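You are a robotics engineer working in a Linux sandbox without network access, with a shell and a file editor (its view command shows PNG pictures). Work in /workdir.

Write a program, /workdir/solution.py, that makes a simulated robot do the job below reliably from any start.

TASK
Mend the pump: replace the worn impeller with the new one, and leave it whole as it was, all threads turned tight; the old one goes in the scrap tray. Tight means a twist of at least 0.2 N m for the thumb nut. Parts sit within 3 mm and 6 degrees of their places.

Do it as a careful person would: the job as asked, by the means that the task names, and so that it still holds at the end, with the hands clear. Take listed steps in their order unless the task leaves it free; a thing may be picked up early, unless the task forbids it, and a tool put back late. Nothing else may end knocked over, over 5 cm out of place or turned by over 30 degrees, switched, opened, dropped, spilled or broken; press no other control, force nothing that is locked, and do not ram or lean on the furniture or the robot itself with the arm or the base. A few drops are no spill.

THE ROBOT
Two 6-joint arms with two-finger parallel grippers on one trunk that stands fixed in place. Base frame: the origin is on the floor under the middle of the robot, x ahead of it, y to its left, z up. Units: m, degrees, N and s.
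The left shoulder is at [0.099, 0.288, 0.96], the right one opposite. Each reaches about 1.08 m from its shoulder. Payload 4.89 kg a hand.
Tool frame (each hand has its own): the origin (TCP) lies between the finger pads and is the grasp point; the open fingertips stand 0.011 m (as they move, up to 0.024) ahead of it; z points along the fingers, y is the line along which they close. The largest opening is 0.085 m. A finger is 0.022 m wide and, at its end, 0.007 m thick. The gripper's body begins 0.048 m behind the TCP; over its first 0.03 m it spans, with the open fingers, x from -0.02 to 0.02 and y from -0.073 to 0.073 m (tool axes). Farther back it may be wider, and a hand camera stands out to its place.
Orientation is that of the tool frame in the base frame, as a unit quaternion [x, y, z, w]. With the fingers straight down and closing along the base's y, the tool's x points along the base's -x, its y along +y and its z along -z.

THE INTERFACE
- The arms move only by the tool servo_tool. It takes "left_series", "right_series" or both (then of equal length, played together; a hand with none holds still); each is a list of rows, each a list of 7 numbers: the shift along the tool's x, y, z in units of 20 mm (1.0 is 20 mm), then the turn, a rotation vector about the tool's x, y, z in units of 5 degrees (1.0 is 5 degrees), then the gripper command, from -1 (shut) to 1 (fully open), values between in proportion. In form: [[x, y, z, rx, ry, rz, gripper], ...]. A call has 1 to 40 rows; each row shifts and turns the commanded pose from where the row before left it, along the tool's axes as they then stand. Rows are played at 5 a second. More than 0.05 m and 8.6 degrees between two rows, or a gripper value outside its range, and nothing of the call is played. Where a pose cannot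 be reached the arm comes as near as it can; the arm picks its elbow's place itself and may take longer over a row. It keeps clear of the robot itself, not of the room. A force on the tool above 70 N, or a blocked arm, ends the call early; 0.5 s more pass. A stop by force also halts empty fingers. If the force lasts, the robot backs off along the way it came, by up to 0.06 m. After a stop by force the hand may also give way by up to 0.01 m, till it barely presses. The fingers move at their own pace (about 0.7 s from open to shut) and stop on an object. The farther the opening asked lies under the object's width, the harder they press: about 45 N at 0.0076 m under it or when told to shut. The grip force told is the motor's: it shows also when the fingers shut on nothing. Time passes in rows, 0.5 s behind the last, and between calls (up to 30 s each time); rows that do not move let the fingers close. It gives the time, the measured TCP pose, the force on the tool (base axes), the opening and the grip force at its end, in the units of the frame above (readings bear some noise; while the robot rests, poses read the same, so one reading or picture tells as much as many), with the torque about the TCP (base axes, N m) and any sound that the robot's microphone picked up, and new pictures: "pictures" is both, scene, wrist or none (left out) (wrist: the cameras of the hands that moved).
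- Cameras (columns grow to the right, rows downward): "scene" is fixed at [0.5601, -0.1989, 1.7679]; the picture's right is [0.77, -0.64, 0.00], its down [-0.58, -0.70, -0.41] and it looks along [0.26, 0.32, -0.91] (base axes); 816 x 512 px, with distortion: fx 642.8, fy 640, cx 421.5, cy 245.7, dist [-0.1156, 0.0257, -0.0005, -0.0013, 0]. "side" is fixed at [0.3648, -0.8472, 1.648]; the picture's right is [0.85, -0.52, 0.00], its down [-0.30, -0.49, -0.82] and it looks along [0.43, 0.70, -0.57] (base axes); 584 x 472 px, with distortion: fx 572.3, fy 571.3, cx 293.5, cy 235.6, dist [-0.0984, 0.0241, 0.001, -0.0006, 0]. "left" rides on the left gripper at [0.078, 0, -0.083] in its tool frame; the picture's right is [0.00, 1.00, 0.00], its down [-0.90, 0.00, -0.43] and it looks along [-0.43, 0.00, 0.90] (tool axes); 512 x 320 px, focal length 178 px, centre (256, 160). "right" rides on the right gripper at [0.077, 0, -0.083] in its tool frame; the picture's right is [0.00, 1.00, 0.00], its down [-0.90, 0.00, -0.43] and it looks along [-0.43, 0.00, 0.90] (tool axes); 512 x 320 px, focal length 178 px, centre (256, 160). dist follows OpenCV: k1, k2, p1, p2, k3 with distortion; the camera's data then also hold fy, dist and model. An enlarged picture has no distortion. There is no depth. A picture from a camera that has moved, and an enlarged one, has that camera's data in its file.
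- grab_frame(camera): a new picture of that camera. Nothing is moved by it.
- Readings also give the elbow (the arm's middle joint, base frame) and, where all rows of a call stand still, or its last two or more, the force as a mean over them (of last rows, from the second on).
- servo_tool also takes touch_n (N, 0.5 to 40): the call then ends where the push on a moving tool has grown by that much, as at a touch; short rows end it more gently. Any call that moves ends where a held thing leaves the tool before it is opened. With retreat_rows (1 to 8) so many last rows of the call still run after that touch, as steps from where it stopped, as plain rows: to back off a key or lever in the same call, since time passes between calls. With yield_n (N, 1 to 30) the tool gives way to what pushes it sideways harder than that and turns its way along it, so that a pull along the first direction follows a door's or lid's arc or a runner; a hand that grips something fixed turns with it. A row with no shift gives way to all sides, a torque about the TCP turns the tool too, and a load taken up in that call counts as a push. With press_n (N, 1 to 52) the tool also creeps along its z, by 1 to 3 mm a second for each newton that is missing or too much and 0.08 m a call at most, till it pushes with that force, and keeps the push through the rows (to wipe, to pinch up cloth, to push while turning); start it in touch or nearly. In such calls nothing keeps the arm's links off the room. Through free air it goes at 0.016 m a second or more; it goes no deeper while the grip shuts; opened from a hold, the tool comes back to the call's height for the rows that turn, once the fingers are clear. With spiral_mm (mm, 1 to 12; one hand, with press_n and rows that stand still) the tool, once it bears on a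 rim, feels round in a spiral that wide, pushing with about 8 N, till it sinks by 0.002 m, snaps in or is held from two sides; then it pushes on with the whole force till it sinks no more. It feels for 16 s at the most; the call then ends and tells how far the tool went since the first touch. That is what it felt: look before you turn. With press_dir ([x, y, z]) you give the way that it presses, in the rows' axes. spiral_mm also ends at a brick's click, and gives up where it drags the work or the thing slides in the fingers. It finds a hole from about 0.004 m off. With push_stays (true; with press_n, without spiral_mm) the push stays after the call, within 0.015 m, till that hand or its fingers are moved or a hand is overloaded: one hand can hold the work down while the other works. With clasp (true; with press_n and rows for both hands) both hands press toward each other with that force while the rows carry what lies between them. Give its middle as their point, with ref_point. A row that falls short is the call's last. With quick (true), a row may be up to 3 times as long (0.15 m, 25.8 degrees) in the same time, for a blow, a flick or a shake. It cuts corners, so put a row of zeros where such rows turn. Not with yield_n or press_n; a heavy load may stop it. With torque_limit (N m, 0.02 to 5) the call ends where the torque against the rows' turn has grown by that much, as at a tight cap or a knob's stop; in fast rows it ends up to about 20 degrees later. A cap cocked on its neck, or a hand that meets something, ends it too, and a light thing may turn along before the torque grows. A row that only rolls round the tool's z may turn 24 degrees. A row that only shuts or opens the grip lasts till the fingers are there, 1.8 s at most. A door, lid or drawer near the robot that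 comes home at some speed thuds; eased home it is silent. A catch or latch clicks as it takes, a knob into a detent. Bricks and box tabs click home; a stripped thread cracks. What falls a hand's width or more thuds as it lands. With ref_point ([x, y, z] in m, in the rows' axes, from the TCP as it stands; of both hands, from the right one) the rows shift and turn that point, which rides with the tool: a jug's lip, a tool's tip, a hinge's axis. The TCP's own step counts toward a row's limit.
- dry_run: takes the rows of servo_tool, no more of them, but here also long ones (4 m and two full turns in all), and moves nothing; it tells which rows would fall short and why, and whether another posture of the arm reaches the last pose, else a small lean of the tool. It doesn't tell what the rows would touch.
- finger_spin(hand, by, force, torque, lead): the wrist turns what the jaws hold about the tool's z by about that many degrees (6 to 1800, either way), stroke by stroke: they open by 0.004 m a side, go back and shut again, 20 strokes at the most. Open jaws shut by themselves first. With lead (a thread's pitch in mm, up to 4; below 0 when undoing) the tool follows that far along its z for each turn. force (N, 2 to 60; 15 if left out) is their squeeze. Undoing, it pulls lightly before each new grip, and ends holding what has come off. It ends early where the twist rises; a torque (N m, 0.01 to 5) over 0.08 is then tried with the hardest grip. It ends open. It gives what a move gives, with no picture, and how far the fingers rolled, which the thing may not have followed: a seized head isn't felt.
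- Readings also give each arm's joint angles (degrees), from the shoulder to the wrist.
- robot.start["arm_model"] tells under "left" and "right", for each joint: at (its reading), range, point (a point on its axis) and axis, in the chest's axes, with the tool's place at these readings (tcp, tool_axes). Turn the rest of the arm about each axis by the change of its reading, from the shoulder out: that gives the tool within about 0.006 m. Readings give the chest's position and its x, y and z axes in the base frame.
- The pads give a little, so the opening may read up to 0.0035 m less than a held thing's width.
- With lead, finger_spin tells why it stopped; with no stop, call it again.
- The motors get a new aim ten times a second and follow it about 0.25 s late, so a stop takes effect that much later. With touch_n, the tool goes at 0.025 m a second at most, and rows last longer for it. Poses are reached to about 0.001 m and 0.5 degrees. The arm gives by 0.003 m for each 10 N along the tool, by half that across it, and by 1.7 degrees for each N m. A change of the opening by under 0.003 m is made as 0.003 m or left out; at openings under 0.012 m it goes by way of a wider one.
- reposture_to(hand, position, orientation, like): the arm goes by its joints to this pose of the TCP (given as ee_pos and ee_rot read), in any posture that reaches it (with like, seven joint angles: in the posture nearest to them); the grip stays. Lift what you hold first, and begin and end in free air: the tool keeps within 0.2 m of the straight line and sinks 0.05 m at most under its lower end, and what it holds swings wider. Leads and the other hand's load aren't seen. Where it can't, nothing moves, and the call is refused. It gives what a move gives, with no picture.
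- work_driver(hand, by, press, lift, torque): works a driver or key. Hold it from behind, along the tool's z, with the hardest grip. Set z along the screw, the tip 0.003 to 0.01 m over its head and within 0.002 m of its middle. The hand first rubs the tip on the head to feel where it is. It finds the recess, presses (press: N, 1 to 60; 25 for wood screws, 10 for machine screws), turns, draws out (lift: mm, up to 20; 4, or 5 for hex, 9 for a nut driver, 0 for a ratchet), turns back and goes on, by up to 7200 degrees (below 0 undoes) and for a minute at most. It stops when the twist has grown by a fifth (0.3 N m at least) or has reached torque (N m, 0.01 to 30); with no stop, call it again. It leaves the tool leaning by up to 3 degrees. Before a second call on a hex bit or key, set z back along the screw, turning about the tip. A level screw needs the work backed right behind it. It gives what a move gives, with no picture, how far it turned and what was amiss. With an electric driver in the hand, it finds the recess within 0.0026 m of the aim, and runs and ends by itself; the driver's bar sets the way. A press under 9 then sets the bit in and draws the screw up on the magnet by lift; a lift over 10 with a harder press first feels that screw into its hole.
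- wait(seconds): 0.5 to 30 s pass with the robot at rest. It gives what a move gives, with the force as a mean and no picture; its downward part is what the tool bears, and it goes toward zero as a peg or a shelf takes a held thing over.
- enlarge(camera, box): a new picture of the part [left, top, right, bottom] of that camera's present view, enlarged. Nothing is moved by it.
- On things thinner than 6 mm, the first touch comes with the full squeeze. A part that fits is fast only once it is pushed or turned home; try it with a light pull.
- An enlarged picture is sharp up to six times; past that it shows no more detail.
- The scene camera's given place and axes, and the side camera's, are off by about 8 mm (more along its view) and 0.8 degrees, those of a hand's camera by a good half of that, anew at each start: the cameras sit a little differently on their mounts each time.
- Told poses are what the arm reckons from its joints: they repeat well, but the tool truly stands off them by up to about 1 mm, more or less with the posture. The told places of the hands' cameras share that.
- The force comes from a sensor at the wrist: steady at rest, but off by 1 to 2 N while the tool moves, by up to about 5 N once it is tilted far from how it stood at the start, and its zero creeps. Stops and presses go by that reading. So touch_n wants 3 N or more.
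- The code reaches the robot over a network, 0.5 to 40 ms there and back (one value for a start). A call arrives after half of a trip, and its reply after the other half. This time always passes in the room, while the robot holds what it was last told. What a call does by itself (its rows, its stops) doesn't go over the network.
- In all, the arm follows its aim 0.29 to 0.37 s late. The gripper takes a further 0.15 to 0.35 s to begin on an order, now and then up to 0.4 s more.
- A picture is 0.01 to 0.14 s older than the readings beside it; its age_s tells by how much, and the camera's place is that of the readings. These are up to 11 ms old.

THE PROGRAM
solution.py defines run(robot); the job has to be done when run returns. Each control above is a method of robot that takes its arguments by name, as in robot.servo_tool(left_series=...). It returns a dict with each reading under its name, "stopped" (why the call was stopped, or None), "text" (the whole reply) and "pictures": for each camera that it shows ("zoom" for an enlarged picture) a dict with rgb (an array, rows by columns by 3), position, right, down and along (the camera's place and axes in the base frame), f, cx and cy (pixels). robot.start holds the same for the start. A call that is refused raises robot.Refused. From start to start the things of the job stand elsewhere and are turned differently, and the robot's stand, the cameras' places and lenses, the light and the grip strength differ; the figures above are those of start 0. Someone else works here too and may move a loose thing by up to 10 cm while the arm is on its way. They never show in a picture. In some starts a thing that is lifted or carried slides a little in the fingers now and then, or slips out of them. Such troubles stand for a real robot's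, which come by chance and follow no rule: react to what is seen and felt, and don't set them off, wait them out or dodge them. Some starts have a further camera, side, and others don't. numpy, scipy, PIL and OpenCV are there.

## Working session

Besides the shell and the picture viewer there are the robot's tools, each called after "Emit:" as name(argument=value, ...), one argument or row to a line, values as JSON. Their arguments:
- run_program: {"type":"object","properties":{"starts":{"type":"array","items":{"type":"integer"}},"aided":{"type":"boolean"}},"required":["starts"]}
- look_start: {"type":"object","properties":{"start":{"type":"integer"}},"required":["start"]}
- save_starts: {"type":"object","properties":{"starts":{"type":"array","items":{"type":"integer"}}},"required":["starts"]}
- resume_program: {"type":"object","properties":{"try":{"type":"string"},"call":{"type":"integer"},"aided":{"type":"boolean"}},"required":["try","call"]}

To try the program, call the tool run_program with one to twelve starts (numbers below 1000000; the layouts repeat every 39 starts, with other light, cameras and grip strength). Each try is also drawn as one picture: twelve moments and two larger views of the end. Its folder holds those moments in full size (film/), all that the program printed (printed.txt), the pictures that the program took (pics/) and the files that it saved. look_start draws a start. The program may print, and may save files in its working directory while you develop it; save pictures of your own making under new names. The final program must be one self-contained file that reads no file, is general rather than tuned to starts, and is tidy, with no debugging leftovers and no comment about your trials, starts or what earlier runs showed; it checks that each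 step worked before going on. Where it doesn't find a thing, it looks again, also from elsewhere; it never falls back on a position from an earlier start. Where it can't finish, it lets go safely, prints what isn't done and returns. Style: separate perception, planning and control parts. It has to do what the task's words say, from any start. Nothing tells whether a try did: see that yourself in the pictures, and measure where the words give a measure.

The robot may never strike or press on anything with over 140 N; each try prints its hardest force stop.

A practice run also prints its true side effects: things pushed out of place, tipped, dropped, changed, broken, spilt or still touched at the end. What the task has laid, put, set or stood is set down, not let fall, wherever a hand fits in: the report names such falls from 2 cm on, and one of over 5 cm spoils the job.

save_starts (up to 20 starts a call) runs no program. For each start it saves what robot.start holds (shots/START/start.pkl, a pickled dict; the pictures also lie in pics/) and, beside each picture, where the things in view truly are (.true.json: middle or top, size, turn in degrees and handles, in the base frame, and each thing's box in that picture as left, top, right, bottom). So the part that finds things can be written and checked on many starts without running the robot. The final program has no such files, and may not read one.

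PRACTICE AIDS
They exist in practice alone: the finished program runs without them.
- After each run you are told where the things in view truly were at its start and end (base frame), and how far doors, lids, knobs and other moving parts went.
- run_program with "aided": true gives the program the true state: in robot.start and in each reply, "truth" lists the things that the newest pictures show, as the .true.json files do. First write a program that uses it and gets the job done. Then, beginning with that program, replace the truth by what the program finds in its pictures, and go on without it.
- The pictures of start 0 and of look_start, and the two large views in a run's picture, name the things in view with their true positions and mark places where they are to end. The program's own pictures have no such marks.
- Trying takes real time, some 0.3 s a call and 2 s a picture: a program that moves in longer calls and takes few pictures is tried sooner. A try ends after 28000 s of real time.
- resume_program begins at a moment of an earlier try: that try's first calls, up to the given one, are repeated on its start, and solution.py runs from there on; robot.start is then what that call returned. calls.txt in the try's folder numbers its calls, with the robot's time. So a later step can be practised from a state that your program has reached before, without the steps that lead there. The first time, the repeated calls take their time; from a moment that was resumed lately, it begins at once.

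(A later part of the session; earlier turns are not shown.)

```bash
cd /workdir; awk '/Done: screw on the first/{f=1} f' runs/010_start0/printed.txt | grep -v "regrip_nut>settle" | grep -v "set_fingers$" | sed -e 's/STOP stopped in/STOP/' -e 's/(left hand): the//' -e 's/; the commanded pose is now the measured one//' | cut -c1-170 | sed -n 10,135p
```

```text
  #491 t806 l 6r {'touch_n': 5.0} p[694.8 358.9 753.7] yaw-0.1 lean0.1 j7 -7 gap42.9 F[ 0.2 -0.1  0.9] Tz0.040 screw_on>insert>take>reach_down>feel
  #493 t808 l 1r  p[695.2 359.4 753.7] yaw-0.1 lean0.1 j7 -7 gap26.9 F[ 0.2 -0.3  0.6] Tz0.030 screw_on>insert>take>shut_on
  #494 t810 l 5r {'touch_n': 15} p[695.2 359.5 777.9] yaw-0.1 lean0.1 j7 -7 gap26.9 F[ 0.2 -0.4 -0.3] Tz0.010 screw_on>insert>take>lift>feel
  #495 t812 l 5r  p[694.4 358.6 892. ] yaw-0.1 lean0.1 j7 -7 gap26.9 F[ 0.2 -0.1 -0.2] Tz0.010 screw_on>insert>bring_over>travel>move
  #496 t814 l 11r  p[835.1  99.7 892.3] yaw-0.1 lean0.1 j7 13 gap26.9 F[-0.6  0.3  0.6] Tz0.020 screw_on>insert>bring_over>travel>move
  #497 t816 l 3r  p[835.1  99.8 856.3] yaw0.3 lean0.0 j7 14 gap26.9 F[0.4 0.  0.3] Tz0.020 screw_on>insert>bring_over>travel>move
  #498 enlarge {'camera': 'left', 'box': [195, 155, 302, 221]} screw_on>insert>check_hold>view_of_load>view
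      truth thumb nut [0.835, 0.1, 0.836] yaw -52.0 tilt 0 foot [0.828, 0.845]
    held NUT at [-0.6  0.  28.9] change [ 0.2  0.1 -0.2  0.   0.7 -0. ] share 0.91 (2.1s)
  #499 t819 l 2r  p[833.4  99.4 848.1] yaw0.3 lean0.0 j7 14 gap26.9 F[0.3 0.1 0.2] Tz0.010 screw_on>insert>settle>move
  #500 t820 l 2r  p[835.7  98.9 847.6] yaw0.3 lean0.7 j7 14 gap26.9 F[0.1 0.5 0. ] Tz0.010 screw_on>insert>settle>move
  #501 t821 l 2r  p[834.9  99.7 848.4] yaw-0.2 lean0.7 j7 13 gap26.9 F[ 0.5 -0.2  0.1] Tz0.040 screw_on>insert>settle>move
  #502 t822 l 2r  p[834.9  99.7 848.2] yaw0.3 lean0.7 j7 14 gap26.9 F[ 0.4 -0.5  0.4] Tz0.030 screw_on>insert>settle>move
  #503 t824 l 9r {'touch_n': 5.0} p[834.3  99.6 835.9] yaw0.3 lean0.7 j7 14 gap26.9 F[0.  0.3 1.8] Tz0.030 screw_on>insert>feel STOP row 9  force on the tool changed by a
  #505 t828 l 7r  p[834.5  99.5 836.1] yaw154.5 lean0.7 j7 168 gap35.5 F[-0.1  0.1  0.5] Tz0.030 screw_on>regrip_nut
  #511 t834 l 1r  p[835.7  99.3 836.8] yaw154.5 lean0.3 j7 168 gap26.2 F[-0.1 -1.3  1. ] Tz0.060 screw_on>regrip_nut>shut_on
  #512 t838 l 15r {'torque_limit': 0.15} p[835.8  99.8 835.7] yaw178.3 lean0.2 j7 -168 gap26.2 F[-0.4 -0.6  4.5] Tz0.060 screw_on>tighten_stroke
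  #514 t843 l 15r  p[835.9  99.6 835.7] yaw155.0 lean0.0 j7 168 gap35.2 F[ 0.5 -0.4  0.6] Tz0.010 screw_on>regrip_nut
  #517 t846 l 1r  p[834.9  99.8 835.7] yaw154.6 lean0.0 j7 168 gap26.2 F[ 0.2 -0.2  1.1] Tz-0.010 screw_on>regrip_nut>shut_on
  #518 t850 l 15r {'torque_limit': 0.15} p[835.   99.8 834.9] yaw178.3 lean0.2 j7 -168 gap26.2 F[0.1 0.2 5.8] Tz0.040 screw_on>tighten_stroke
  #520 t855 l 15r  p[835.   99.8 832.8] yaw155.6 lean0.3 j7 169 gap35.2 F[ 0.4 -0.5  0.7] Tz0.020 screw_on>regrip_nut
  #523 t858 l 1r  p[835.8  99.4 835. ] yaw154.6 lean0.3 j7 168 gap26.9 F[0.8 0.4 1.2] Tz0.020 screw_on>regrip_nut>shut_on
  #524 t862 l 15r {'torque_limit': 0.15} p[835.6 100.  834.2] yaw178.2 lean0.3 j7 -169 gap26.9 F[ 0.4 -0.4  3.5] Tz0.050 screw_on>tighten_stroke
  #526 t867 l 15r  p[836.1  99.4 834.2] yaw154.9 lean0.0 j7 168 gap35.5 F[ 0.  -0.8  0.6] Tz0.010 screw_on>regrip_nut
  #532 t873 l 1r  p[835.9  99.3 834.1] yaw154.7 lean0.1 j7 168 gap26.9 F[0.7 1.6 0.8] Tz0.040 screw_on>regrip_nut>shut_on
  #533 t877 l 15r {'torque_limit': 0.15} p[835.8  99.6 833.2] yaw178.6 lean0.3 j7 -168 gap26.9 F[2.5 1.7 4.9] Tz0.080 screw_on>tighten_stroke
  #535 t882 l 15r  p[835.5  99.4 831.2] yaw155.0 lean0.2 j7 168 gap35.5 F[0.2 0.2 0.7] Tz0.020 screw_on>regrip_nut
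  #538 t886 l 1r  p[835.7  99.4 832.7] yaw154.3 lean0.2 j7 168 gap26.9 F[0.9 0.5 1. ] Tz0.010 screw_on>regrip_nut>shut_on
  #539 t892 l 15r {'torque_limit': 0.15} p[835.6  99.7 831.7] yaw178.3 lean0.1 j7 -168 gap26.9 F[ 1.  -0.7  3.7] Tz0.050 screw_on>tighten_stroke
  #541 t896 l 15r  p[835.3  99.9 832.1] yaw155.0 lean0.2 j7 168 gap35.5 F[ 0.1 -0.4  0.4] Tz0.030 screw_on>regrip_nut
  #544 t900 l 1r  p[835.3  99.8 832.3] yaw154.3 lean0.2 j7 168 gap26.2 F[ 0.7 -0.5  0.4] Tz0.060 screw_on>regrip_nut>shut_on
  #545 t904 l 15r {'torque_limit': 0.15} p[834.9 100.3 831.6] yaw-69.3 lean0.2 j7 -56 gap26.2 F[0.5 0.  0.5] Tz-0.050 screw_on>tighten_stroke STOP row 11  torque grew by 
  #547 t907 l 3r  p[835.  100.2 861.4] yaw-69.2 lean0.2 j7 -56 gap35.2 F[ 0.4 -0.4  1. ] Tz0.010 screw_on>check_seated>back_off>move
  #548 t908 l 2r  p[835.2  99.8 887. ] yaw-69.2 lean0.2 j7 -56 gap35.2 F[ 0.1 -0.4  0.3] Tz0.030 screw_on>check_seated>travel>move
  #549 t910 l 9r  p[835.2 100.  890.2] yaw-13.0 lean0.2 j7 0 gap35.2 F[ 0.4 -0.5  0.5] Tz0.010 screw_on>check_seated>travel>move
  #550 enlarge {'camera': 'left', 'box': [208, 126, 293, 180]} screw_on>check_seated>view
      truth pump cover [0.829, 0.161, 0.821] yaw -91.0 tilt 1 foot [0.795, 0.847]
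      truth thumb nut [0.835, 0.22, 0.809] yaw 148.0 tilt 0 foot [0.8, 0.818]
      truth thumb nut [0.835, 0.1, 0.81] yaw -157.0 tilt 0 foot [0.802, 0.819]
    seated NUT [-1.4 -0.2  2.5 -0.6  1.4  0. ] share 0.88
Setback: the second nut does not sit right.
  #552 t913 l 3r  p[835.   99.9 920.6] yaw-13.0 lean0.2 j7 0 gap44.5 F[ 0.6 -0.1  0.2] Tz0.010 recover>back_off>move
  #554 t915 l 2r  p[834.9 100.1 893.3] yaw-13.0 lean0.3 j7 0 gap44.5 F[ 0.5 -0.1  0.2] Tz0.030 screw_on>reach_for_nut>approach>travel>move
  #555 enlarge {'camera': 'left', 'box': [204, 123, 295, 180]} screw_on>reach_for_nut>approach>sight>view
    find NUT guess [834.   99.4 803.3   0.    0.    0.1] -> [834.8  99.7 802.9  -0.    0.    0.1] share 0.82 (0.1s)
  #557 t918 l 4r  p[834.8  99.5 852.9] yaw-13.4 lean1.5 j7 0 gap35.2 F[ 0.4 -0.5  1.1] Tz0.030 screw_on>reach_for_nut>reach_down>settle>move
  #558 t920 l 6r {'touch_n': 5.0} p[835.   99.6 832.1] yaw-13.4 lean1.5 j7 -0 gap35.2 F[0.  0.  1.2] Tz0.030 screw_on>reach_for_nut>reach_down>feel
  #559 t922 l 7r  p[834.8  99.9 832.2] yaw154.8 lean1.6 j7 168 gap35.2 F[0.2 0.  1.3] Tz0.040 screw_on>regrip_nut
  #565 t928 l 1r  p[835.5  99.7 832.7] yaw154.7 lean0.3 j7 168 gap26.9 F[ 0.  -2.   1.2] Tz0.010 screw_on>regrip_nut>shut_on
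  #566 t929 l 15r {'torque_limit': 0.15} p[835.5  99.7 832.7] yaw144.5 lean0.3 j7 158 gap26.9 F[ 0.3 -0.6  0.7] Tz-0.100 screw_on>tighten_stroke STOP row 4  torque grew b
  #568 t932 l 3r  p[835.4  99.7 862.9] yaw144.7 lean0.3 j7 158 gap35.5 F[0.2 0.1 0.4] Tz0.010 screw_on>check_seated>back_off>move
  #569 t933 l 2r  p[835.4  99.6 887.1] yaw144.7 lean0.3 j7 158 gap35.5 F[0.4 0.1 0.2] Tz0.010 screw_on>check_seated>travel>move
  #570 t937 l 21r  p[835.6  99.1 888.6] yaw-13.3 lean0.1 j7 0 gap35.5 F[ 0.1 -0.2  0.7] Tz0.010 screw_on>check_seated>travel>move
  #571 enlarge {'camera': 'left', 'box': [208, 126, 293, 180]} screw_on>check_seated>view
      truth thumb nut [0.835, 0.22, 0.809] yaw 149.0 tilt 0 foot [0.8, 0.818]
      truth thumb nut [0.835, 0.1, 0.81] yaw -167.0 tilt 0 foot [0.802, 0.819]
    seated NUT [-1.3 -0.2  2.4 -1.   1.7 -0. ] share 0.89
Setback: the second nut does not sit right.
  #573 t940 l 3r  p[835.4  99.2 918.8] yaw-13.3 lean0.1 j7 0 gap44.8 F[ 0.3 -0.5  0.5] Tz0.010 recover>back_off>move
  #575 t942 l 2r  p[835.2 100.7 892.6] yaw-13.3 lean0.1 j7 0 gap41.6 F[0.3 0.1 0.7] Tz0.030 screw_on>reach_for_nut>approach>travel>move
  #576 enlarge {'camera': 'left', 'box': [204, 124, 294, 180]} screw_on>reach_for_nut>approach>sight>view
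    find NUT guess [834.2  99.3 803.2   0.    0.    0.1] -> [835.   99.6 802.6  -0.    0.    0.1] share 0.86 (0.1s)
  #578 t945 l 4r  p[835.2  99.5 852.9] yaw-13.1 lean1.9 j7 0 gap35.5 F[0.1 0.  0.8] Tz0.020 screw_on>reach_for_nut>reach_down>settle>move
  #579 t946 l 2r  p[835.3  99.3 852.1] yaw-13.1 lean1.7 j7 0 gap35.5 F[0.2 0.2 0.5] Tz0.040 screw_on>reach_for_nut>reach_down>settle>move
  #580 t947 l 2r  p[834.2 100.  852. ] yaw-13.1 lean2.3 j7 0 gap35.5 F[-0.1  0.3  1. ] Tz0.020 screw_on>reach_for_nut>reach_down>settle>move
  #581 t948 l 2r  p[835.2  99.4 853.2] yaw-13.1 lean1.7 j7 0 gap35.5 F[ 0.2 -0.1  0.8] Tz0.020 screw_on>reach_for_nut>reach_down>settle>move
  #582 t950 l 6r {'touch_n': 5.0} p[834.9  99.4 831.3] yaw-13.5 lean2.1 j7 0 gap35.5 F[ 0.  -0.1  1. ] Tz0.030 screw_on>reach_for_nut>reach_down>feel
  #583 t952 l 7r  p[835.3 100.1 832. ] yaw154.5 lean1.9 j7 168 gap35.5 F[0.1 0.3 0.4] Tz0.020 screw_on>regrip_nut
  #589 t958 l 1r  p[835.4  99.6 832.5] yaw154.3 lean0.3 j7 168 gap26.9 F[1.8 2.2 1.4] Tz0.030 screw_on>regrip_nut>shut_on
  #590 t960 l 15r {'torque_limit': 0.15} p[835.4  99.5 832.5] yaw139.4 lean0.2 j7 153 gap26.9 F[-0.3  0.8  1.7] Tz-0.070 screw_on>tighten_stroke STOP row 4  torque grew b
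  #592 t962 l 3r  p[835.3  99.6 862.5] yaw140.7 lean0.2 j7 154 gap35.5 F[ 0.3 -0.1  1. ] Tz0.010 screw_on>check_seated>back_off>move
  #593 t963 l 2r  p[835.2  99.6 886.9] yaw140.7 lean0.2 j7 154 gap35.5 F[0.2 0.  0.8] Tz0.020 screw_on>check_seated>travel>move
  #594 t968 l 21r  p[835.4  99.7 891.2] yaw-13.6 lean0.2 j7 -0 gap35.5 F[ 0.6 -0.3  0.6] Tz0.010 screw_on>check_seated>travel>move
  #595 enlarge {'camera': 'left', 'box': [208, 125, 293, 179]} screw_on>check_seated>view
      truth thumb nut [0.835, 0.1, 0.81] yaw 179.0 tilt 0 foot [0.802, 0.819]
    seated NUT [-1.2 -0.3  2.3 -1.1  1.4 -0. ] share 0.89
Done: screw on the second nut.
  #597 t970 l 2r  p[835.2  99.7 890.1] yaw-13.1 lean0.3 j7 0 gap42.9 F[0.4 0.  1. ] Tz0.010 tighten>reach_for_nut>approach>travel>move
  #598 enlarge {'camera': 'left', 'box': [205, 125, 295, 181]} tighten>reach_for_nut>approach>sight>view
    find NUT guess [835.5  99.6 800.8   0.    0.    0. ] -> [835.7  99.3 800.8  -0.   -0.    0. ] share 0.76 (0.1s)
  #600 t973 l 4r  p[835.3  99.6 850.5] yaw-13.1 lean0.2 j7 0 gap35.5 F[ 0.2 -0.1  1. ] Tz0.000 tighten>reach_for_nut>reach_down>settle>move
  #601 t975 l 6r {'touch_n': 5.0} p[836.2  98.9 829.8] yaw-13.1 lean0.2 j7 0 gap35.5 F[ 0.6 -0.2  1. ] Tz0.030 tighten>reach_for_nut>reach_down>feel
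  #602 t976 l 4r  p[836.4  98.9 831. ] yaw76.5 lean0.1 j7 90 gap35.5 F[ 0.5 -0.3  0.9] Tz0.030 tighten>regrip_nut
  #608 t983 l 1r  p[835.1  99.8 830. ] yaw76.8 lean0.2 j7 90 gap26.9 F[-2.4  0.6  1.5] Tz0.030 tighten>regrip_nut>shut_on
  #609 t990 l 38r {'torque_limit': 0.3} p[835.2  99.8 829.7] yaw-19.8 lean0.3 j7 -6 gap26.9 F[-1.   0.2  1.1] Tz-0.080 tighten>tighten STOP row 23  torque grew by the amo
  #611 t993 l 5r  p[834.8  99.5 829.7] yaw77.2 lean0.1 j7 90 gap35.5 F[ 0.  -0.6  0.9] Tz0.040 tighten>regrip_nut
  #615 t998 l 1r  p[835.2  99.9 830.2] yaw76.7 lean0.2 j7 90 gap26.9 F[-1.7  0.2  2.6] Tz0.070 tighten>regrip_nut>shut_on
  #616 t1001 l 38r {'torque_limit': 0.3} p[835.2  99.9 830.1] yaw44.0 lean0.1 j7 57 gap26.9 F[-0.1 -0.5  1.8] Tz-0.150 tighten>tighten STOP row 9  torque grew by the amou
  #618 t1003 l 2r  p[835.2  99.8 830.2] yaw76.5 lean0.1 j7 90 gap35.5 F[0.7 0.1 1.3] Tz0.020 tighten>regrip_nut
  #620 t1006 l 1r  p[835.2  99.8 830.4] yaw76.6 lean0.3 j7 90 gap26.9 F[ 1.  -0.2  1. ] Tz0.040 tighten>regrip_nut>shut_on
  #621 t1007 l 38r {'torque_limit': 0.3} p[835.1  99.7 830.3] yaw74.2 lean0.1 j7 87 gap26.2 F[ 0.6 -0.4  1.5] Tz-0.010 tighten>tighten STOP row 3  torque grew by the amou
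  #623 t1009 l 1r  p[835.1  99.7 830.3] yaw76.9 lean0.1 j7 90 gap35.5 F[ 0.2 -0.1  0.7] Tz0.020 tighten>regrip_nut
  #625 t1011 l 1r  p[835.1  99.7 830.4] yaw76.9 lean0.1 j7 90 gap26.2 F[-0.5 -0.1  1.8] Tz0.050 tighten>regrip_nut>shut_on
  #626 t1012 l 38r {'torque_limit': 0.3} p[835.1  99.6 830.4] yaw74.4 lean0.1 j7 88 gap25.9 F[0.1 0.1 1.1] Tz-0.200 tighten>tighten STOP row 3  torque grew by the amount 
Setback: the second nut does not get tight.
  #628 t1014 l 3r  p[834.8  99.3 860.4] yaw75.0 lean0.1 j7 88 gap35.2 F[ 0.4 -0.3  1. ] Tz0.020 recover>back_off>move
  #630 t1016 l 2r  p[835.2  99.3 886.3] yaw75.0 lean0.1 j7 88 gap41.9 F[ 0.3 -0.2  0.7] Tz0.020 tighten>reach_for_nut>approach>travel>move
  #631 t1020 l 13r  p[835.   99.3 890.3] yaw-13.3 lean0.1 j7 0 gap42.2 F[ 0.1 -0.3  0.8] Tz0.020 tighten>reach_for_nut>approach>travel>move
  #632 enlarge {'camera': 'left', 'box': [205, 125, 296, 181]} tighten>reach_for_nut>approach>sight>view
      truth pump cover [0.829, 0.16, 0.821] yaw -91.0 tilt 0 foot [0.795, 0.846]
      truth thumb nut [0.835, 0.1, 0.81] yaw 46.0 tilt 0 foot [0.801, 0.818]
    find NUT guess [835.7  99.3 800.8   0.    0.    0. ] -> [835.3  99.2 800.8  -0.   -0.    0. ] share 0.80 (0.1s)
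  #634 t1022 l 4r  p[835.2  99.2 850.6] yaw-13.3 lean0.2 j7 0 gap35.2 F[ 0.2 -0.3  1.4] Tz0.030 tighten>reach_for_nut>reach_down>settle>move
  #635 t1024 l 6r {'touch_n': 5.0} p[835.4  99.  830.3] yaw-13.3 lean0.1 j7 0 gap35.2 F[ 0.1 -0.3  1.3] Tz0.050 tighten>reach_for_nut>reach_down>feel
  #636 t1026 l 4r  p[835.4  99.1 829. ] yaw77.2 lean0.2 j7 90 gap35.2 F[ 0.3 -0.7  0.9] Tz0.040 tighten>regrip_nut
  #640 t1030 l 1r  p[835.1  99.6 829.9] yaw76.6 lean0.2 j7 90 gap25.9 F[-1.7  0.4  1.2] Tz0.020 tighten>regrip_nut>shut_on
  #641 t1031 l 38r {'torque_limit': 0.3} p[835.1  99.6 829.9] yaw74.5 lean0.2 j7 88 gap25.9 F[0.5 0.2 1.1] Tz-0.190 tighten>tighten STOP row 3  torque grew by the amount 
  #643 t1033 l 1r  p[835.1  99.6 829.9] yaw76.7 lean0.2 j7 90 gap35.2 F[0.9 0.3 0.9] Tz0.020 tighten>regrip_nut
  #645 t1035 l 1r  p[835.   99.6 830. ] yaw76.7 lean0.2 j7 90 gap25.9 F[1.6 0.3 1. ] Tz0.030 tighten>regrip_nut>shut_on
  #646 t1036 l 38r {'torque_limit': 0.3} p[835.1  99.6 830. ] yaw74.1 lean0.2 j7 87 gap25.9 F[-1.1  0.3  1.5] Tz-0.190 tighten>tighten STOP row 3  torque grew by the amou
  #648 t1038 l 1r  p[835.   99.6 830. ] yaw76.8 lean0.2 j7 90 gap35.2 F[-0.1 -0.6  0.7] Tz0.030 tighten>regrip_nut
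  #650 t1040 l 1r  p[835.   99.6 830.1] yaw76.8 lean0.1 j7 90 gap26.2 F[-1.  -0.7  2.1] Tz-0.010 tighten>regrip_nut>shut_on
  #651 t1041 l 38r {'torque_limit': 0.3} p[835.   99.6 830.1] yaw73.5 lean0.2 j7 87 gap25.9 F[0.8 0.  1.1] Tz-0.200 tighten>tighten STOP row 3  torque grew by the amount 
  #653 t1043 l 1r  p[835.   99.6 830.2] yaw76.7 lean0.2 j7 90 gap35.2 F[ 0.2 -0.6  0.3] Tz0.030 tighten>regrip_nut
  #655 t1045 l 1r  p[835.   99.6 830.2] yaw76.7 lean0.0 j7 90 gap26.2 F[ 1.3 -1.2  0.6] Tz0.000 tighten>regrip_nut>shut_on
  #656 t1046 l 38r {'torque_limit': 0.3} p[835.   99.6 830.2] yaw73.0 lean0.0 j7 86 gap25.9 F[ 1.2 -0.1  0.8] Tz-0.240 tighten>tighten STOP row 3  torque grew by the amou
Setback: the second nut does not get tight.
  #658 t1049 l 3r  p[835.1  99.6 860.3] yaw73.6 lean0.0 j7 87 gap35.2 F[ 0.3 -0.2  0.1] Tz0.010 recover>back_off>move
  #660 t1051 l 2r  p[835.   99.8 886. ] yaw73.6 lean0.0 j7 87 gap41.9 F[ 0.2 -0.5  1. ] Tz0.020 tighten>reach_for_nut>approach>travel>move
  #661 t1054 l 12r  p[835.3  99.1 890.5] yaw-13.1 lean0.1 j7 0 gap41.9 F[ 0.4 -0.1  0.8] Tz0.020 tighten>reach_for_nut>approach>travel>move
  #662 enlarge {'camera': 'left', 'box': [206, 124, 296, 180]} tighten>reach_for_nut>approach>sight>view
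      truth thumb nut [0.835, 0.1, 0.81] yaw 44.0 tilt 0 foot [0.801, 0.818]
    find NUT guess [835.3  99.2 800.8   0.    0.    0. ] -> [835.3  99.2 800.9  -0.   -0.    0. ] share 0.79 (0.1s)
  #664 t1057 l 4r  p[835.6  98.9 851.1] yaw-13.6 lean0.1 j7 -0 gap35.2 F[ 0.2 -0.4  1.3] Tz0.040 tighten>reach_for_nut>reach_down>settle>move
  #665 t1058 l 2r  p[834.9  99.6 850.3] yaw-13.1 lean0.1 j7 0 gap35.2 F[ 0.6 -0.7  1. ] Tz0.010 tighten>reach_for_nut>reach_down>settle>move
  #666 t1059 l 2r  p[835.4  99.1 850.9] yaw-13.6 lean0.3 j7 -0 gap35.2 F[ 0.  -0.4  1. ] Tz0.020 tighten>reach_for_nut>reach_down>settle>move
```

```bash
cd /workdir; grep -v "^  #" runs/010_start1/printed.txt | cut -c1-150 | sed -n 8,140p
```

```text
    find WHOLE_PUMP guess [839.2  62.1 717.9   0.   -0.   -0.1] -> [832.8  60.5 730.4  -0.2  -0.3   0.2] share 0.84 (1.7s)
    find WHOLE_PUMP guess [832.8  60.5 725.    0.    0.    0.2] -> [837.8  63.3 730.2   0.1   0.    0.2] share 0.83 (0.2s)
    find WHOLE_PUMP guess [832.8  60.5 725.    0.    0.    0.2] -> [834.1  64.  730.3  -0.1  -0.    0.2] share 0.87 (0.2s)
    find WHOLE_PUMP guess [832.8  60.5 725.    0.    0.    0.2] -> [832.6  60.6 730.2  -0.1  -0.3   0.2] share 0.86 (0.2s)
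    find WHOLE_PUMP guess [832.8  60.5 725.    0.    0.    0.2] -> [835.7  58.1 730.4   0.1  -0.4   0.2] share 0.84 (0.2s)
    find WHOLE_PUMP guess [832.8  60.5 725.    0.    0.    0.2] -> [838.3  60.6 730.5   0.3  -0.1   0.2] share 0.84 (0.2s)
    calibrate [835.8  60.3 725.    0.   -0.   -0.1] mount [1.22 0.96 6.13 0.2  0.02 0.29] share 0.85
    find WHOLE_PUMP guess [835.8  60.3 725.    0.   -0.   -0.1] -> [836.3  61.5 720.   -0.2   0.2  -0.2] share 0.81 (0.2s)
    calibrate [835.8  60.3 725.    0.   -0.   -0.1] mount [-0.95 -0.12 -5.05 -0.26  0.07 -0.13] share 0.81
    find WHOLE_PUMP guess [835.8  60.3 725.    0.   -0.   -0.1] -> [839.2  62.1 717.8   0.   -0.   -0.1] share 0.78 (0.2s)
    find WHOLE_PUMP guess [835.8  60.3 725.    0.   -0.   -0.1] -> [831.9  62.4 729.4   0.    0.   -0.3] share 0.69 (0.2s)
    find NEW_IMPELLER guess [835.8  60.3 725.    0.    0.   -0.1] -> [673.7 -90.1 725.1  -0.   -0.  -26.2] share 0.79 (4.2s)
    find TRAY guess [835.8  60.3 725.    0.    0.   -0.1] -> [ 854.6 -156.8  724.5    0.    -0.   -22.7] share 0.79 (1.4s)
Done: find the pump, the new impeller and the tray.
      truth inlet plate [0.835, 0.06, 0.799] yaw -90.0 tilt 0 foot [0.787, 0.812]
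    find NUT guess [835.9 120.3 801.    0.    0.   -0.1] -> [835.8 120.2 801.    0.   -0.   -0.1] share 0.85 (0.1s)
      truth pump cover [0.828, 0.059, 0.821] yaw -90.0 tilt 1 foot [0.796, 0.847]
      truth thumb nut [0.696, 0.22, 0.763] yaw -56.0 tilt 0 foot [0.754, 0.771]
    held NUT at [ 0.   0.  29.3] change [ 0.   0.1  0.  -0.   0.7  0. ] share 0.96 (2.0s)
Done: take off the first nut.
      truth thumb nut [0.695, 0.219, 0.733] yaw -57.0 tilt 0 foot [0.725, 0.742]
    find NUT guess [835.8   0.3 801.    0.    0.   -0.1] -> [835.9   0.2 801.   -0.   -0.   -0.1] share 0.79 (0.1s)
      truth pump cover [0.828, 0.059, 0.821] yaw -90.0 tilt 0 foot [0.796, 0.846]
      truth thumb nut [0.696, 0.3, 0.764] yaw -48.0 tilt 0 foot [0.755, 0.772]
    held NUT at [ 0.   0.  29.3] change [ 0.2  0.1 -0.2  0.   0.6 -0. ] share 0.93 (2.1s)
Done: take off the second nut.
      truth thumb nut [0.696, 0.299, 0.733] yaw -47.0 tilt 0 foot [0.725, 0.742]
    find COVER guess [835.8  60.3 796.    0.    0.   -0.1] -> [ 835.6   59.5  796.1   -0.    -0.  -179.8] share 0.71 (1.3s)
    find COVER guess [ 835.6   59.5  796.1   -0.    -0.  -179.8] -> [835.6  59.4 796.2  -0.    0.    0.2] share 0.77 (1.3s)
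    find COVER guess [835.6  59.4 796.2   0.    0.    0.2] -> [835.2  59.4 796.3  -0.    0.    0.2] share 0.72 (1.3s)
      truth pump cover [0.819, 0.279, 0.78] yaw -90.0 tilt 0 foot [0.755, 0.805]
      truth hose clamps box [1.205, 0.35, 0.75] yaw -78.0 tilt 0 foot [0.725, 0.775]
    held COVER at [ 0.2  0.  50.7] change [ 0.1  0.1 -0.5 -0.3  0.1  0.2] share 0.78 (3.3s)
Done: take off the cover.
      truth pump cover [0.819, 0.279, 0.75] yaw -90.0 tilt 0 foot [0.725, 0.775]
      truth worn impeller [0.835, 0.06, 0.791] yaw -90.0 tilt 0 foot [0.777, 0.805]
    find PLATE guess [835.8  60.3 787.    0.    0.   -0.1] -> [836.2  60.  787.1   0.   -0.   -0.1] share 0.70 (0.1s)
      truth inlet plate [0.735, 0.39, 0.767] yaw -60.0 tilt 0 foot [0.755, 0.78]
    held PLATE at [ 0.4  0.  35.3] change [ 0.7  0.1 -1.2  0.   0.3 -0. ] share 0.80 (2.7s)
Done: take off the inlet plate.
    find WORN_IMPELLER guess [835.8  60.3 776.8   0.    0.   -0.1] -> [835.8  60.2 776.8  -0.   -0.   -0.1] share 0.87 (0.2s)
    find WORN_IMPELLER guess [835.8  60.2 776.8   0.    0.   -0.1] -> [836.1  60.3 776.8  -0.   -0.   -0.1] share 0.84 (0.2s)
      truth worn impeller [0.675, 0.01, 0.77] yaw -120.0 tilt 0 foot [0.756, 0.784]
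    held WORN_IMPELLER at [-0.8  0.  41.4] change [ 0.4  0.1 -0.6 -0.  -0.8 -0.3] share 0.75 (2.5s)
      truth worn impeller [0.676, 0.01, 0.739] yaw -120.0 tilt 0 foot [0.725, 0.753]
    find WORN_IMPELLER guess [676.3   9.8 725.    0.    0.  -29.9] -> [676.2  10.3 725.    0.   -0.  -30.1] share 0.88 (0.2s)
      truth worn impeller [0.854, -0.158, 0.824] yaw -165.0 tilt 1 foot [0.81, 0.838]
    find TRAY guess [ 854.6 -156.8  725.     0.     0.   -22.7] -> [ 855.3 -157.9  725.     0.     0.   -23.5] share 0.61 (0.3s)
      truth worn impeller [0.855, -0.159, 0.784] yaw -165.0 tilt 0 foot [0.769, 0.798]
    held WORN_IMPELLER at [-0.2  0.  41.6] change [-0.4 -0.6 -1.2 -0.  -1.3  0. ] share 0.73 (2.7s)
      truth worn impeller [0.855, -0.158, 0.743] yaw -165.0 tilt 0 foot [0.729, 0.757]
    find WORN_IMPELLER guess [ 855.4 -157.9  729.     0.     0.   -75. ] -> [ 855.9 -157.6  728.8    0.    -0.   -67.3] share 0.72 (0.2s)
Done: put the worn impeller in the scrap tray.
    find NEW_IMPELLER guess [673.7 -90.1 725.    0.    0.  -26.2] -> [674.4 -89.7 725.1  -0.   -0.  -26.5] share 0.87 (0.2s)
      truth new impeller [0.835, 0.059, 0.824] yaw 0.0 tilt 0 foot [0.81, 0.838]
    held NEW_IMPELLER at [ 0.1  0.  42.3] change [ 0.3 -0.  -1.2  0.  -1.2 -0.1] share 0.84 (2.7s)
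      truth new impeller [0.835, 0.06, 0.791] yaw 0.0 tilt 0 foot [0.777, 0.805]
    seated NEW_IMPELLER [ 0.1 -0.1  0.5  0.  -0.1  0.1] share 0.86
Done: fit the new impeller.
      truth inlet plate [0.736, 0.39, 0.737] yaw -60.0 tilt 0 foot [0.725, 0.75]
    find PLATE guess [736.3 389.7 725.    0.    0.   30.1] -> [737.  390.  725.1   0.   -0.   30.1] share 0.73 (0.1s)
      truth inlet plate [0.835, 0.06, 0.822] yaw -90.0 tilt 0 foot [0.81, 0.835]
    held PLATE at [-0.4  0.  34.7] change [ 0.9  0.1 -1.   0.   0.3 -0. ] share 0.72 (2.8s)
    seated PLATE [ 0.  -0.1  1.   0.2  0.1  0. ] share 0.84
Done: fit the inlet plate.
    find COVER guess [825.9 279.7 725.    0.    0.    0. ] -> [826.2 279.5 725.1   0.   -0.  180. ] share 0.85 (1.4s)
    find COVER guess [826.2 279.5 725.1   0.    0.  180. ] -> [826.3 279.7 725.2   0.    0.    0. ] share 0.85 (1.3s)
    find COVER guess [826.3 279.7 725.2   0.    0.    0. ] -> [826.3 279.7 725.2   0.    0.   -0. ] share 0.83 (1.3s)
      truth pump cover [0.829, 0.06, 0.853] yaw -90.0 tilt 0 foot [0.828, 0.878]
    held COVER at [-0.6  0.  50.8] change [ 0.7  0.  -0.5 -0.1  0.1 -0. ] share 0.74 (3.3s)
    seated COVER [ 0.5  0.1  0.8 -0.   0.1 -0.1] share 0.71
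Done: fit the cover.
    find NUT guess [695.5 219.7 725.    0.    0.   -0. ] -> [695.9 219.7 725.   -0.   -0.   -0. ] share 0.91 (0.1s)
      truth thumb nut [0.836, 0.121, 0.836] yaw -56.0 tilt 1 foot [0.827, 0.845]
    held NUT at [ 0.2  0.  28.2] change [-0.  -0.   0.  -0.   0.5  0. ] share 0.95 (2.2s)
      truth pump cover [0.829, 0.061, 0.822] yaw -90.0 tilt 1 foot [0.795, 0.849]
      truth thumb nut [0.835, 0.12, 0.809] yaw 118.0 tilt 0 foot [0.8, 0.817]
    seated NUT [-1.   0.6  0.8  1.2  0.8  0. ] share 0.83
Done: screw on the first nut.
    find NUT guess [696.5 300.1 725.    0.    0.    0.2] -> [696.7 299.9 725.    0.    0.    0.2] share 0.91 (0.1s)
      truth thumb nut [0.835, 0.0, 0.835] yaw -48.0 tilt 1 foot [0.827, 0.844]
    held NUT at [ 0.8  0.  29.4] change [ 0.1 -0.  -0.1 -0.   0.4  0. ] share 0.93 (2.3s)
      truth inlet plate [0.835, 0.059, 0.799] yaw -90.0 tilt 0 foot [0.787, 0.812]
      truth pump cover [0.829, 0.061, 0.821] yaw -91.0 tilt 1 foot [0.795, 0.847]
      truth thumb nut [0.835, 0.12, 0.809] yaw 121.0 tilt 0 foot [0.8, 0.818]
      truth thumb nut [0.835, 0.0, 0.81] yaw -134.0 tilt 0 foot [0.802, 0.819]
    seated NUT [-0.6 -0.2  1.9 -0.9  0.7 -0. ] share 0.88
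Done: screw on the second nut.
    find NUT guess [835.8   0.3 801.    0.    0.   -0.1] -> [835.9   0.1 801.   -0.   -0.   -0.1] share 0.82 (0.1s)
Setback: the second nut does not get tight.
      truth pump cover [0.829, 0.06, 0.821] yaw -91.0 tilt 0 foot [0.795, 0.846]
      truth thumb nut [0.835, 0.12, 0.809] yaw 122.0 tilt 0 foot [0.8, 0.818]
      truth thumb nut [0.835, 0.0, 0.81] yaw 84.0 tilt 0 foot [0.801, 0.818]
    find NUT guess [835.9   0.1 801.    0.    0.   -0.1] -> [836.    0.1 801.   -0.   -0.   -0.1] share 0.85 (0.1s)
Setback: the second nut does not get tight.
      truth thumb nut [0.835, 0.0, 0.81] yaw 42.0 tilt 0 foot [0.801, 0.818]
    find NUT guess [836.    0.1 801.    0.    0.   -0.1] -> [835.7   0.2 801.1  -0.   -0.   -0.1] share 0.85 (0.1s)
Setback: the second nut does not get tight.
      truth thumb nut [0.835, 0.0, 0.81] yaw 37.0 tilt 0 foot [0.801, 0.818]
    find NUT guess [835.7   0.2 801.1   0.    0.   -0.1] -> [835.7   0.3 801.1  -0.   -0.   -0.1] share 0.80 (0.1s)
Setback: the second nut does not get tight.
      truth thumb nut [0.835, 0.0, 0.81] yaw 36.0 tilt 0 foot [0.801, 0.818]
    find NUT guess [835.7   0.3 801.1   0.    0.   -0.1] -> [835.7   0.4 801.1  -0.   -0.   -0.1] share 0.86 (0.1s)
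Setback: the second nut does not get tight.
      truth thumb nut [0.835, 0.0, 0.81] yaw 35.0 tilt 0 foot [0.801, 0.818]
    find NUT guess [835.7   0.4 801.1   0.    0.   -0.1] -> [835.7   0.3 801.1  -0.   -0.   -0.1] share 0.83 (0.1s)
Setback: the second nut does not get tight.
      truth thumb nut [0.835, 0.12, 0.809] yaw 123.0 tilt 0 foot [0.801, 0.818]
      truth thumb nut [0.835, 0.0, 0.81] yaw 33.0 tilt 0 foot [0.801, 0.818]
    find NUT guess [835.7   0.3 801.1   0.    0.   -0.1] -> [835.9   0.1 801.1  -0.   -0.   -0.1] share 0.86 (0.1s)
Setback: the second nut does not get tight.
      truth thumb nut [0.835, 0.0, 0.81] yaw 32.0 tilt 0 foot [0.801, 0.818]
    find NUT guess [835.9   0.1 801.1   0.    0.   -0.1] -> [836.    0.1 801.2  -0.   -0.   -0.1] share 0.85 (0.1s)
Setback: the second nut does not get tight.
Giving up, as there were too many setbacks. Not done: tighten the second nut; tighten the first nut.
sim 1180.0 real 2007 calls 760
```

```bash
cd /workdir; ls runs/010_start0 | head -80 | tr '\n' ' '; cat dev/mont.py; ls runs/010_start0/pics | head; python3 dev/mont.py dev/m.png 3 640 $(ls runs/010_start0/o*TRAY*.jpg | sed -n '2p;4p;5p;6p;8p;9p') $(ls runs/010_start0/o*_COVER*.jpg | head -3)
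```

```text
calls.txt film film.png o006_001_WHOLE_PUMP.jpg o008_002_WHOLE_PUMP.jpg o015_003_WHOLE_PUMP.jpg o017_004_WHOLE_PUMP.jpg o019_005_WHOLE_PUMP.jpg o021_006_WHOLE_PUMP.jpg o023_007_WHOLE_PUMP.jpg o026_008_WHOLE_PUMP.jpg o026_009_WHOLE_PUMP.jpg o026_010_WHOLE_PUMP.jpg o026_011_NEW_IMPELLER.jpg o026_012_TRAY.jpg o030_013_NUT.jpg o099_014_heldNUT.jpg o106_015_NUT.jpg o176_016_heldNUT.jpg o184_017_COVER.jpg o196_018_heldCOVER.jpg o204_019_PLATE.jpg o213_020_heldPLATE.jpg o221_021_WORN_IMPELLER.jpg o223_022_WORN_IMPELLER.jpg o232_023_heldWORN_IMPELLER.jpg o240_024_WORN_IMPELLER.jpg o250_025_TRAY.jpg o250_026_TRAY.jpg o251_027_TRAY.jpg o253_028_TRAY.jpg o255_029_TRAY.jpg o257_030_TRAY.jpg o259_031_TRAY.jpg o261_032_TRAY.jpg o261_033_TRAY.jpg o262_034_TRAY.jpg o264_035_TRAY.jpg o266_036_TRAY.jpg o268_037_TRAY.jpg o270_038_TRAY.jpg o272_039_TRAY.jpg o274_040_TRAY.jpg o277_041_heldWORN_IMPELLER.jpg o283_042_WORN_IMPELLER.jpg o293_043_TRAY.jpg o295_044_TRAY.jpg o297_045_TRAY.jpg o299_046_TRAY.jpg o301_047_TRAY.jpg o303_048_heldWORN_IMPELLER.jpg o309_049_WORN_IMPELLER.jpg o312_050_NEW_IMPELLER.jpg o320_051_heldNEW_IMPELLER.jpg o329_052_seatedNEW_IMPELLER.jpg o333_053_PLATE.jpg o345_054_heldPLATE.jpg o354_055_seatedPLATE.jpg o358_056_COVER.jpg o360_057_COVER.jpg o362_058_COVER.jpg o374_059_heldCOVER.jpg o384_060_seatedCOVER.jpg o388_061_NUT.jpg o399_062_NUT.jpg o399_063_NUT.jpg o400_064_NUT.jpg o402_065_NUT.jpg o412_066_heldNUT.jpg o482_067_seatedNUT.jpg o486_068_NUT.jpg o498_069_heldNUT.jpg o550_070_seatedNUT.jpg o555_071_NUT.jpg o571_072_seatedNUT.jpg o576_073_NUT.jpg o595_074_seatedNUT.jpg o598_075_NUT.jpg o632_076_NUT.jpg o662_077_NUT.jpg import sys, cv2, numpy as np, glob, os
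# usage: mont.py out cols width files...
out,cols,w=sys.argv[1],int(sys.argv[2]),int(sys.argv[3]); fs=sys.argv[4:]
h=int(w*0.63); T=[]
for f in fs:
    im=cv2.imread(f); s=min(w/im.shape[1],h/im.shape[0]); im=cv2.resize(im,None,fx=s,fy=s,interpolation=cv2.INTER_AREA if s<1 else cv2.INTER_CUBIC)
    t=np.zeros((h,w,3),np.uint8); t[:im.shape[0],:im.shape[1]]=im[:h,:w]; cv2.putText(t,os.path.basename(f)[:-4],(3,14),0,0.45,(255,0,255),1); T.append(t)
while len(T)%cols: T.append(T[0]*0)
cv2.imwrite(out,np.vstack([np.hstack(T[i:i+cols]) for i in range(0,len(T),cols)]))
000_left.json
000_left.png
000_right.json
000_right.png
000_scene.json
000_scene.png
000_side.json
000_side.png
001_left.json
001_left.png
```

View /workdir/dev/m.png

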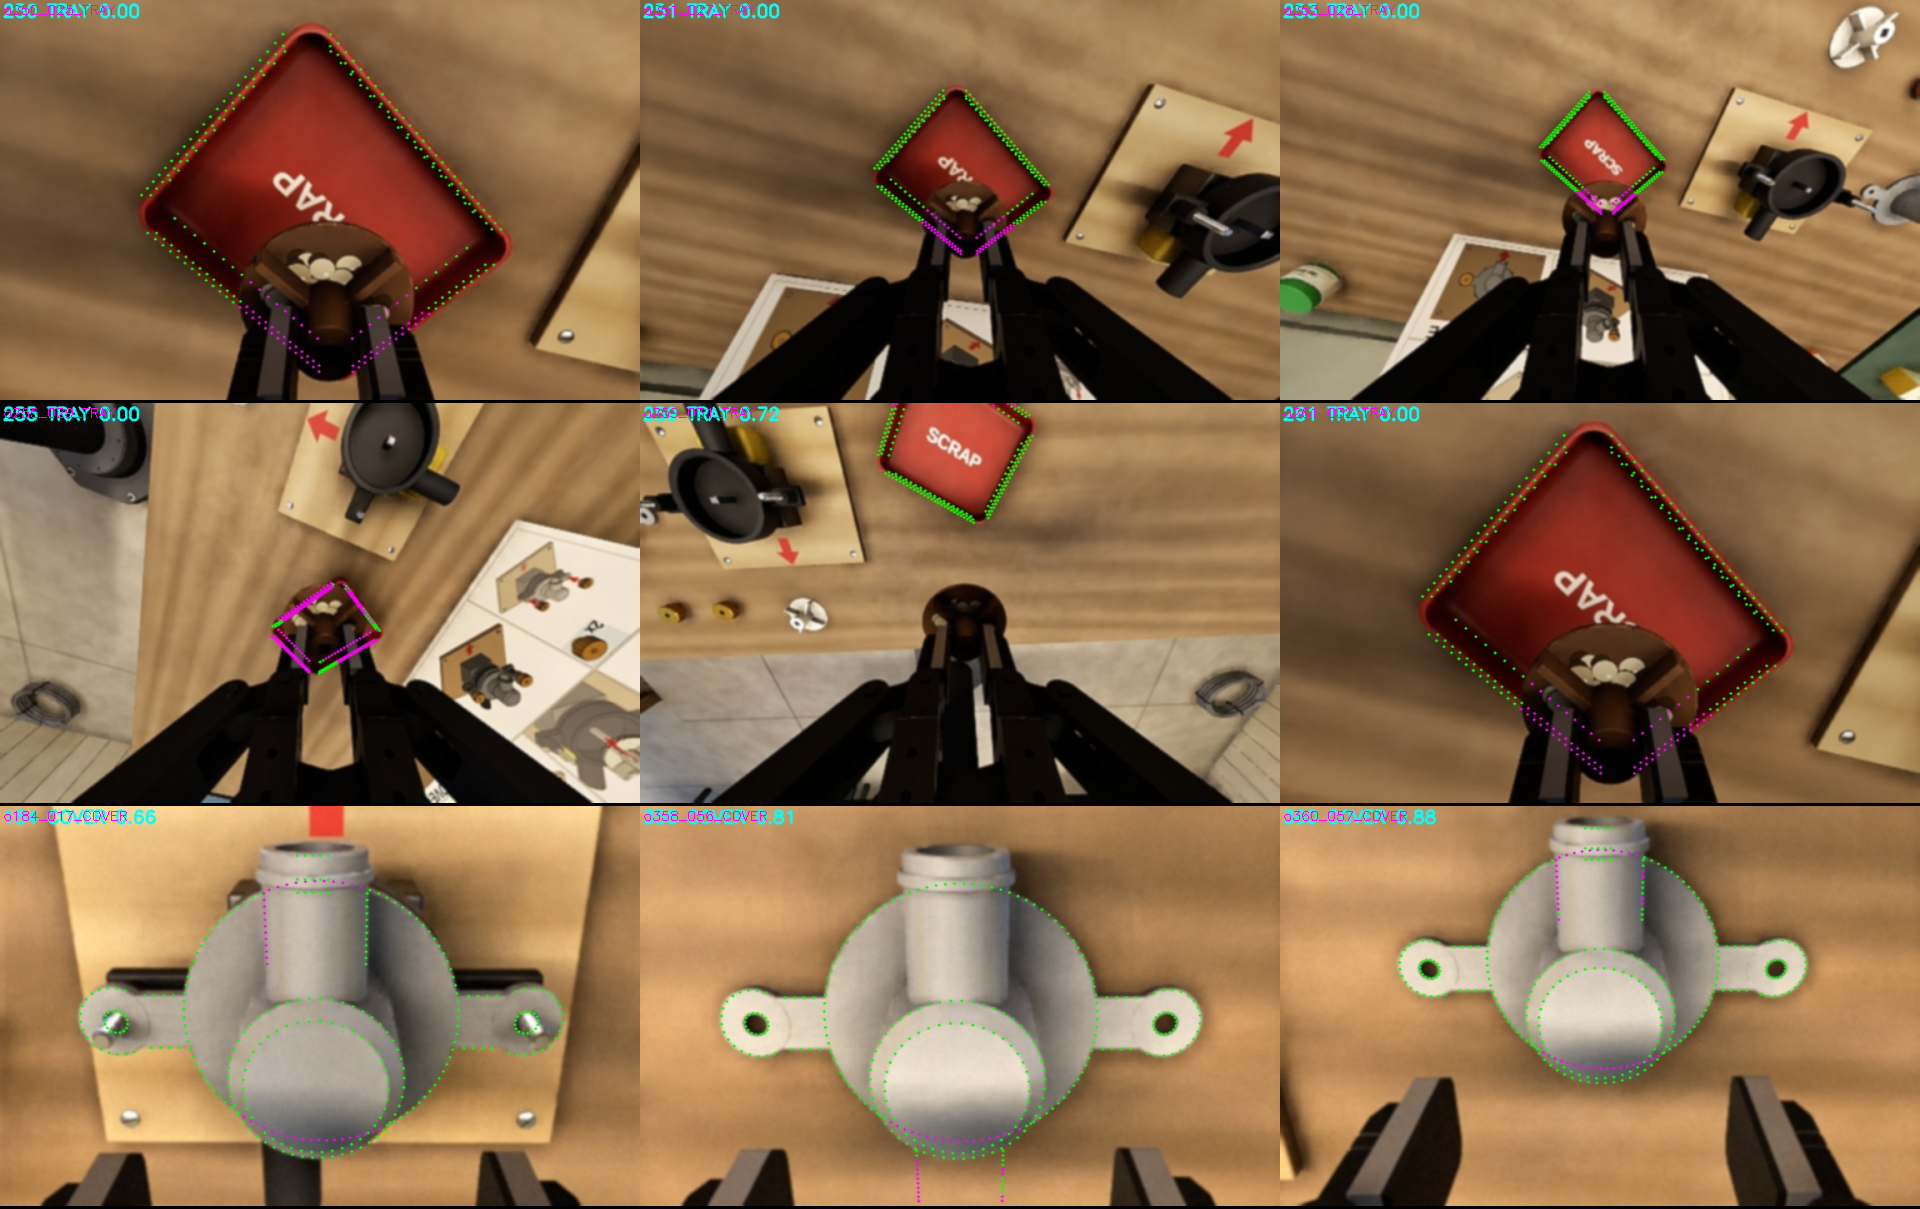

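```bash
cd /workdir; ls runs/010_start0/pics | tr '\n' ' ' | cut -c1-2500; echo; cat runs/010_start0/pics/030_zoom.json; grep -n "enlarge\|grab" runs/010_start0/calls.txt | head -60 | tr '\n' ';'
```

```text
000_left.json 000_left.png 000_right.json 000_right.png 000_scene.json 000_scene.png 000_side.json 000_side.png 001_left.json 001_left.png 002_right.json 002_right.png 005_scene.json 005_scene.png 006_side.json 006_side.png 009_zoom.json 009_zoom.png 018_zoom.json 018_zoom.png 021_zoom.json 021_zoom.png 023_zoom.json 023_zoom.png 026_zoom.json 026_zoom.png 028_zoom.json 028_zoom.png 032_zoom.json 032_zoom.png 038_zoom.json 038_zoom.png 123_zoom.json 123_zoom.png 131_zoom.json 131_zoom.png 210_zoom.json 210_zoom.png 219_zoom.json 219_zoom.png 232_zoom.json 232_zoom.png 241_zoom.json 241_zoom.png 250_zoom.json 250_zoom.png 259_zoom.json 259_zoom.png 261_zoom.json 261_zoom.png 271_zoom.json 271_zoom.png 279_zoom.json 279_zoom.png 290_zoom.json 290_zoom.png 291_right.json 291_right.png 293_right.json 293_right.png 295_right.json 295_right.png 298_right.json 298_right.png 300_right.json 300_right.png 302_zoom.json 302_zoom.png 303_right.json 303_right.png 305_right.json 305_right.png 307_right.json 307_right.png 309_right.json 309_right.png 312_right.json 312_right.png 314_right.json 314_right.png 316_right.json 316_right.png 319_zoom.json 319_zoom.png 326_zoom.json 326_zoom.png 336_right.json 336_right.png 338_right.json 338_right.png 340_right.json 340_right.png 343_right.json 343_right.png 345_zoom.json 345_zoom.png 347_zoom.json 347_zoom.png 353_zoom.json 353_zoom.png 356_zoom.json 356_zoom.png 365_zoom.json 365_zoom.png 374_zoom.json 374_zoom.png 378_zoom.json 378_zoom.png 391_zoom.json 391_zoom.png 400_zoom.json 400_zoom.png 405_zoom.json 405_zoom.png 407_zoom.json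 407_zoom.png 409_zoom.json 409_zoom.png 421_zoom.json 421_zoom.png 432_zoom.json 432_zoom.png 436_zoom.json 436_zoom.png 447_zoom.json 447_zoom.png 448_left.json 448_left.png 450_zoom.json 450_zoom.png 461_zoom.json 461_zoom.png 534_zoom.json 534_zoom.png 538_zoom.json 538_zoom.png 550_zoom.json 550_zoom.png 604_zoom.json 604_zoom.png 610_zoom.json 610_zoom.png 626_zoom.json 626_zoom.png 631_zoom.json 631_zoom.png 651_zoom.json 651_zoom.png 654_zoom.json 654_zoom.png 689_zoom.json 689_zoom.png 719_zoom.json 719_zoom.png 752_zoom.json 752_zoom.png 800_zoom.json 800_zoom.png 846_zoom.json 846_zoom.png 892_zoom.json 892_zoom.png 936_zoom.json 936_zoom.png 

1:1 0.1 s grab_frame;2:2 0.1 s grab_frame;5:5 4.6 s grab_frame;6:6 4.7 s grab_frame;8:8 9.9 s enlarge;15:15 25.1 s enlarge;17:17 28.0 s enlarge;19:19 31.1 s enlarge;21:21 34.2 s enlarge;23:23 37.0 s enlarge;26:26 45.5 s enlarge;30:30 61.5 s enlarge;99:99 177.3 s enlarge;106:106 188.9 s enlarge;176:176 306.0 s enlarge;184:184 319.2 s enlarge;196:196 336.9 s enlarge;204:204 350.9 s enlarge;213:213 364.5 s enlarge;221:221 379.0 s enlarge;223:223 380.3 s enlarge;232:232 392.4 s enlarge;240:240 411.1 s enlarge;250:250 423.6 s enlarge;251:251 424.3 s grab_frame;253:253 426.3 s grab_frame;255:255 430.0 s grab_frame;257:257 435.7 s grab_frame;259:259 439.4 s grab_frame;261:261 445.1 s enlarge;262:262 445.8 s grab_frame;264:264 447.9 s grab_frame;266:266 451.6 s grab_frame;268:268 457.3 s grab_frame;270:270 461.0 s grab_frame;272:272 466.3 s grab_frame;274:274 471.3 s grab_frame;277:277 477.1 s enlarge;283:283 487.0 s enlarge;293:293 499.8 s grab_frame;295:295 503.8 s grab_frame;297:297 509.5 s grab_frame;299:299 513.3 s grab_frame;301:301 519.1 s enlarge;303:303 520.8 s enlarge;309:309 531.3 s enlarge;312:312 539.0 s enlarge;320:320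 549.6 s enlarge;329:329 563.8 s enlarge;333:333 568.8 s enlarge;345:345 585.4 s enlarge;354:354 599.0 s enlarge;358:358 603.6 s enlarge;360:360 606.1 s enlarge;362:362 608.5 s enlarge;374:374 626.1 s enlarge;384:384 642.6 s enlarge;388:388 647.0 s enlarge;399:399 660.6 s enlarge;400:400 660.7 s grab_frame;cat: runs/010_start0/pics/030_zoom.json: No such file or directory
```

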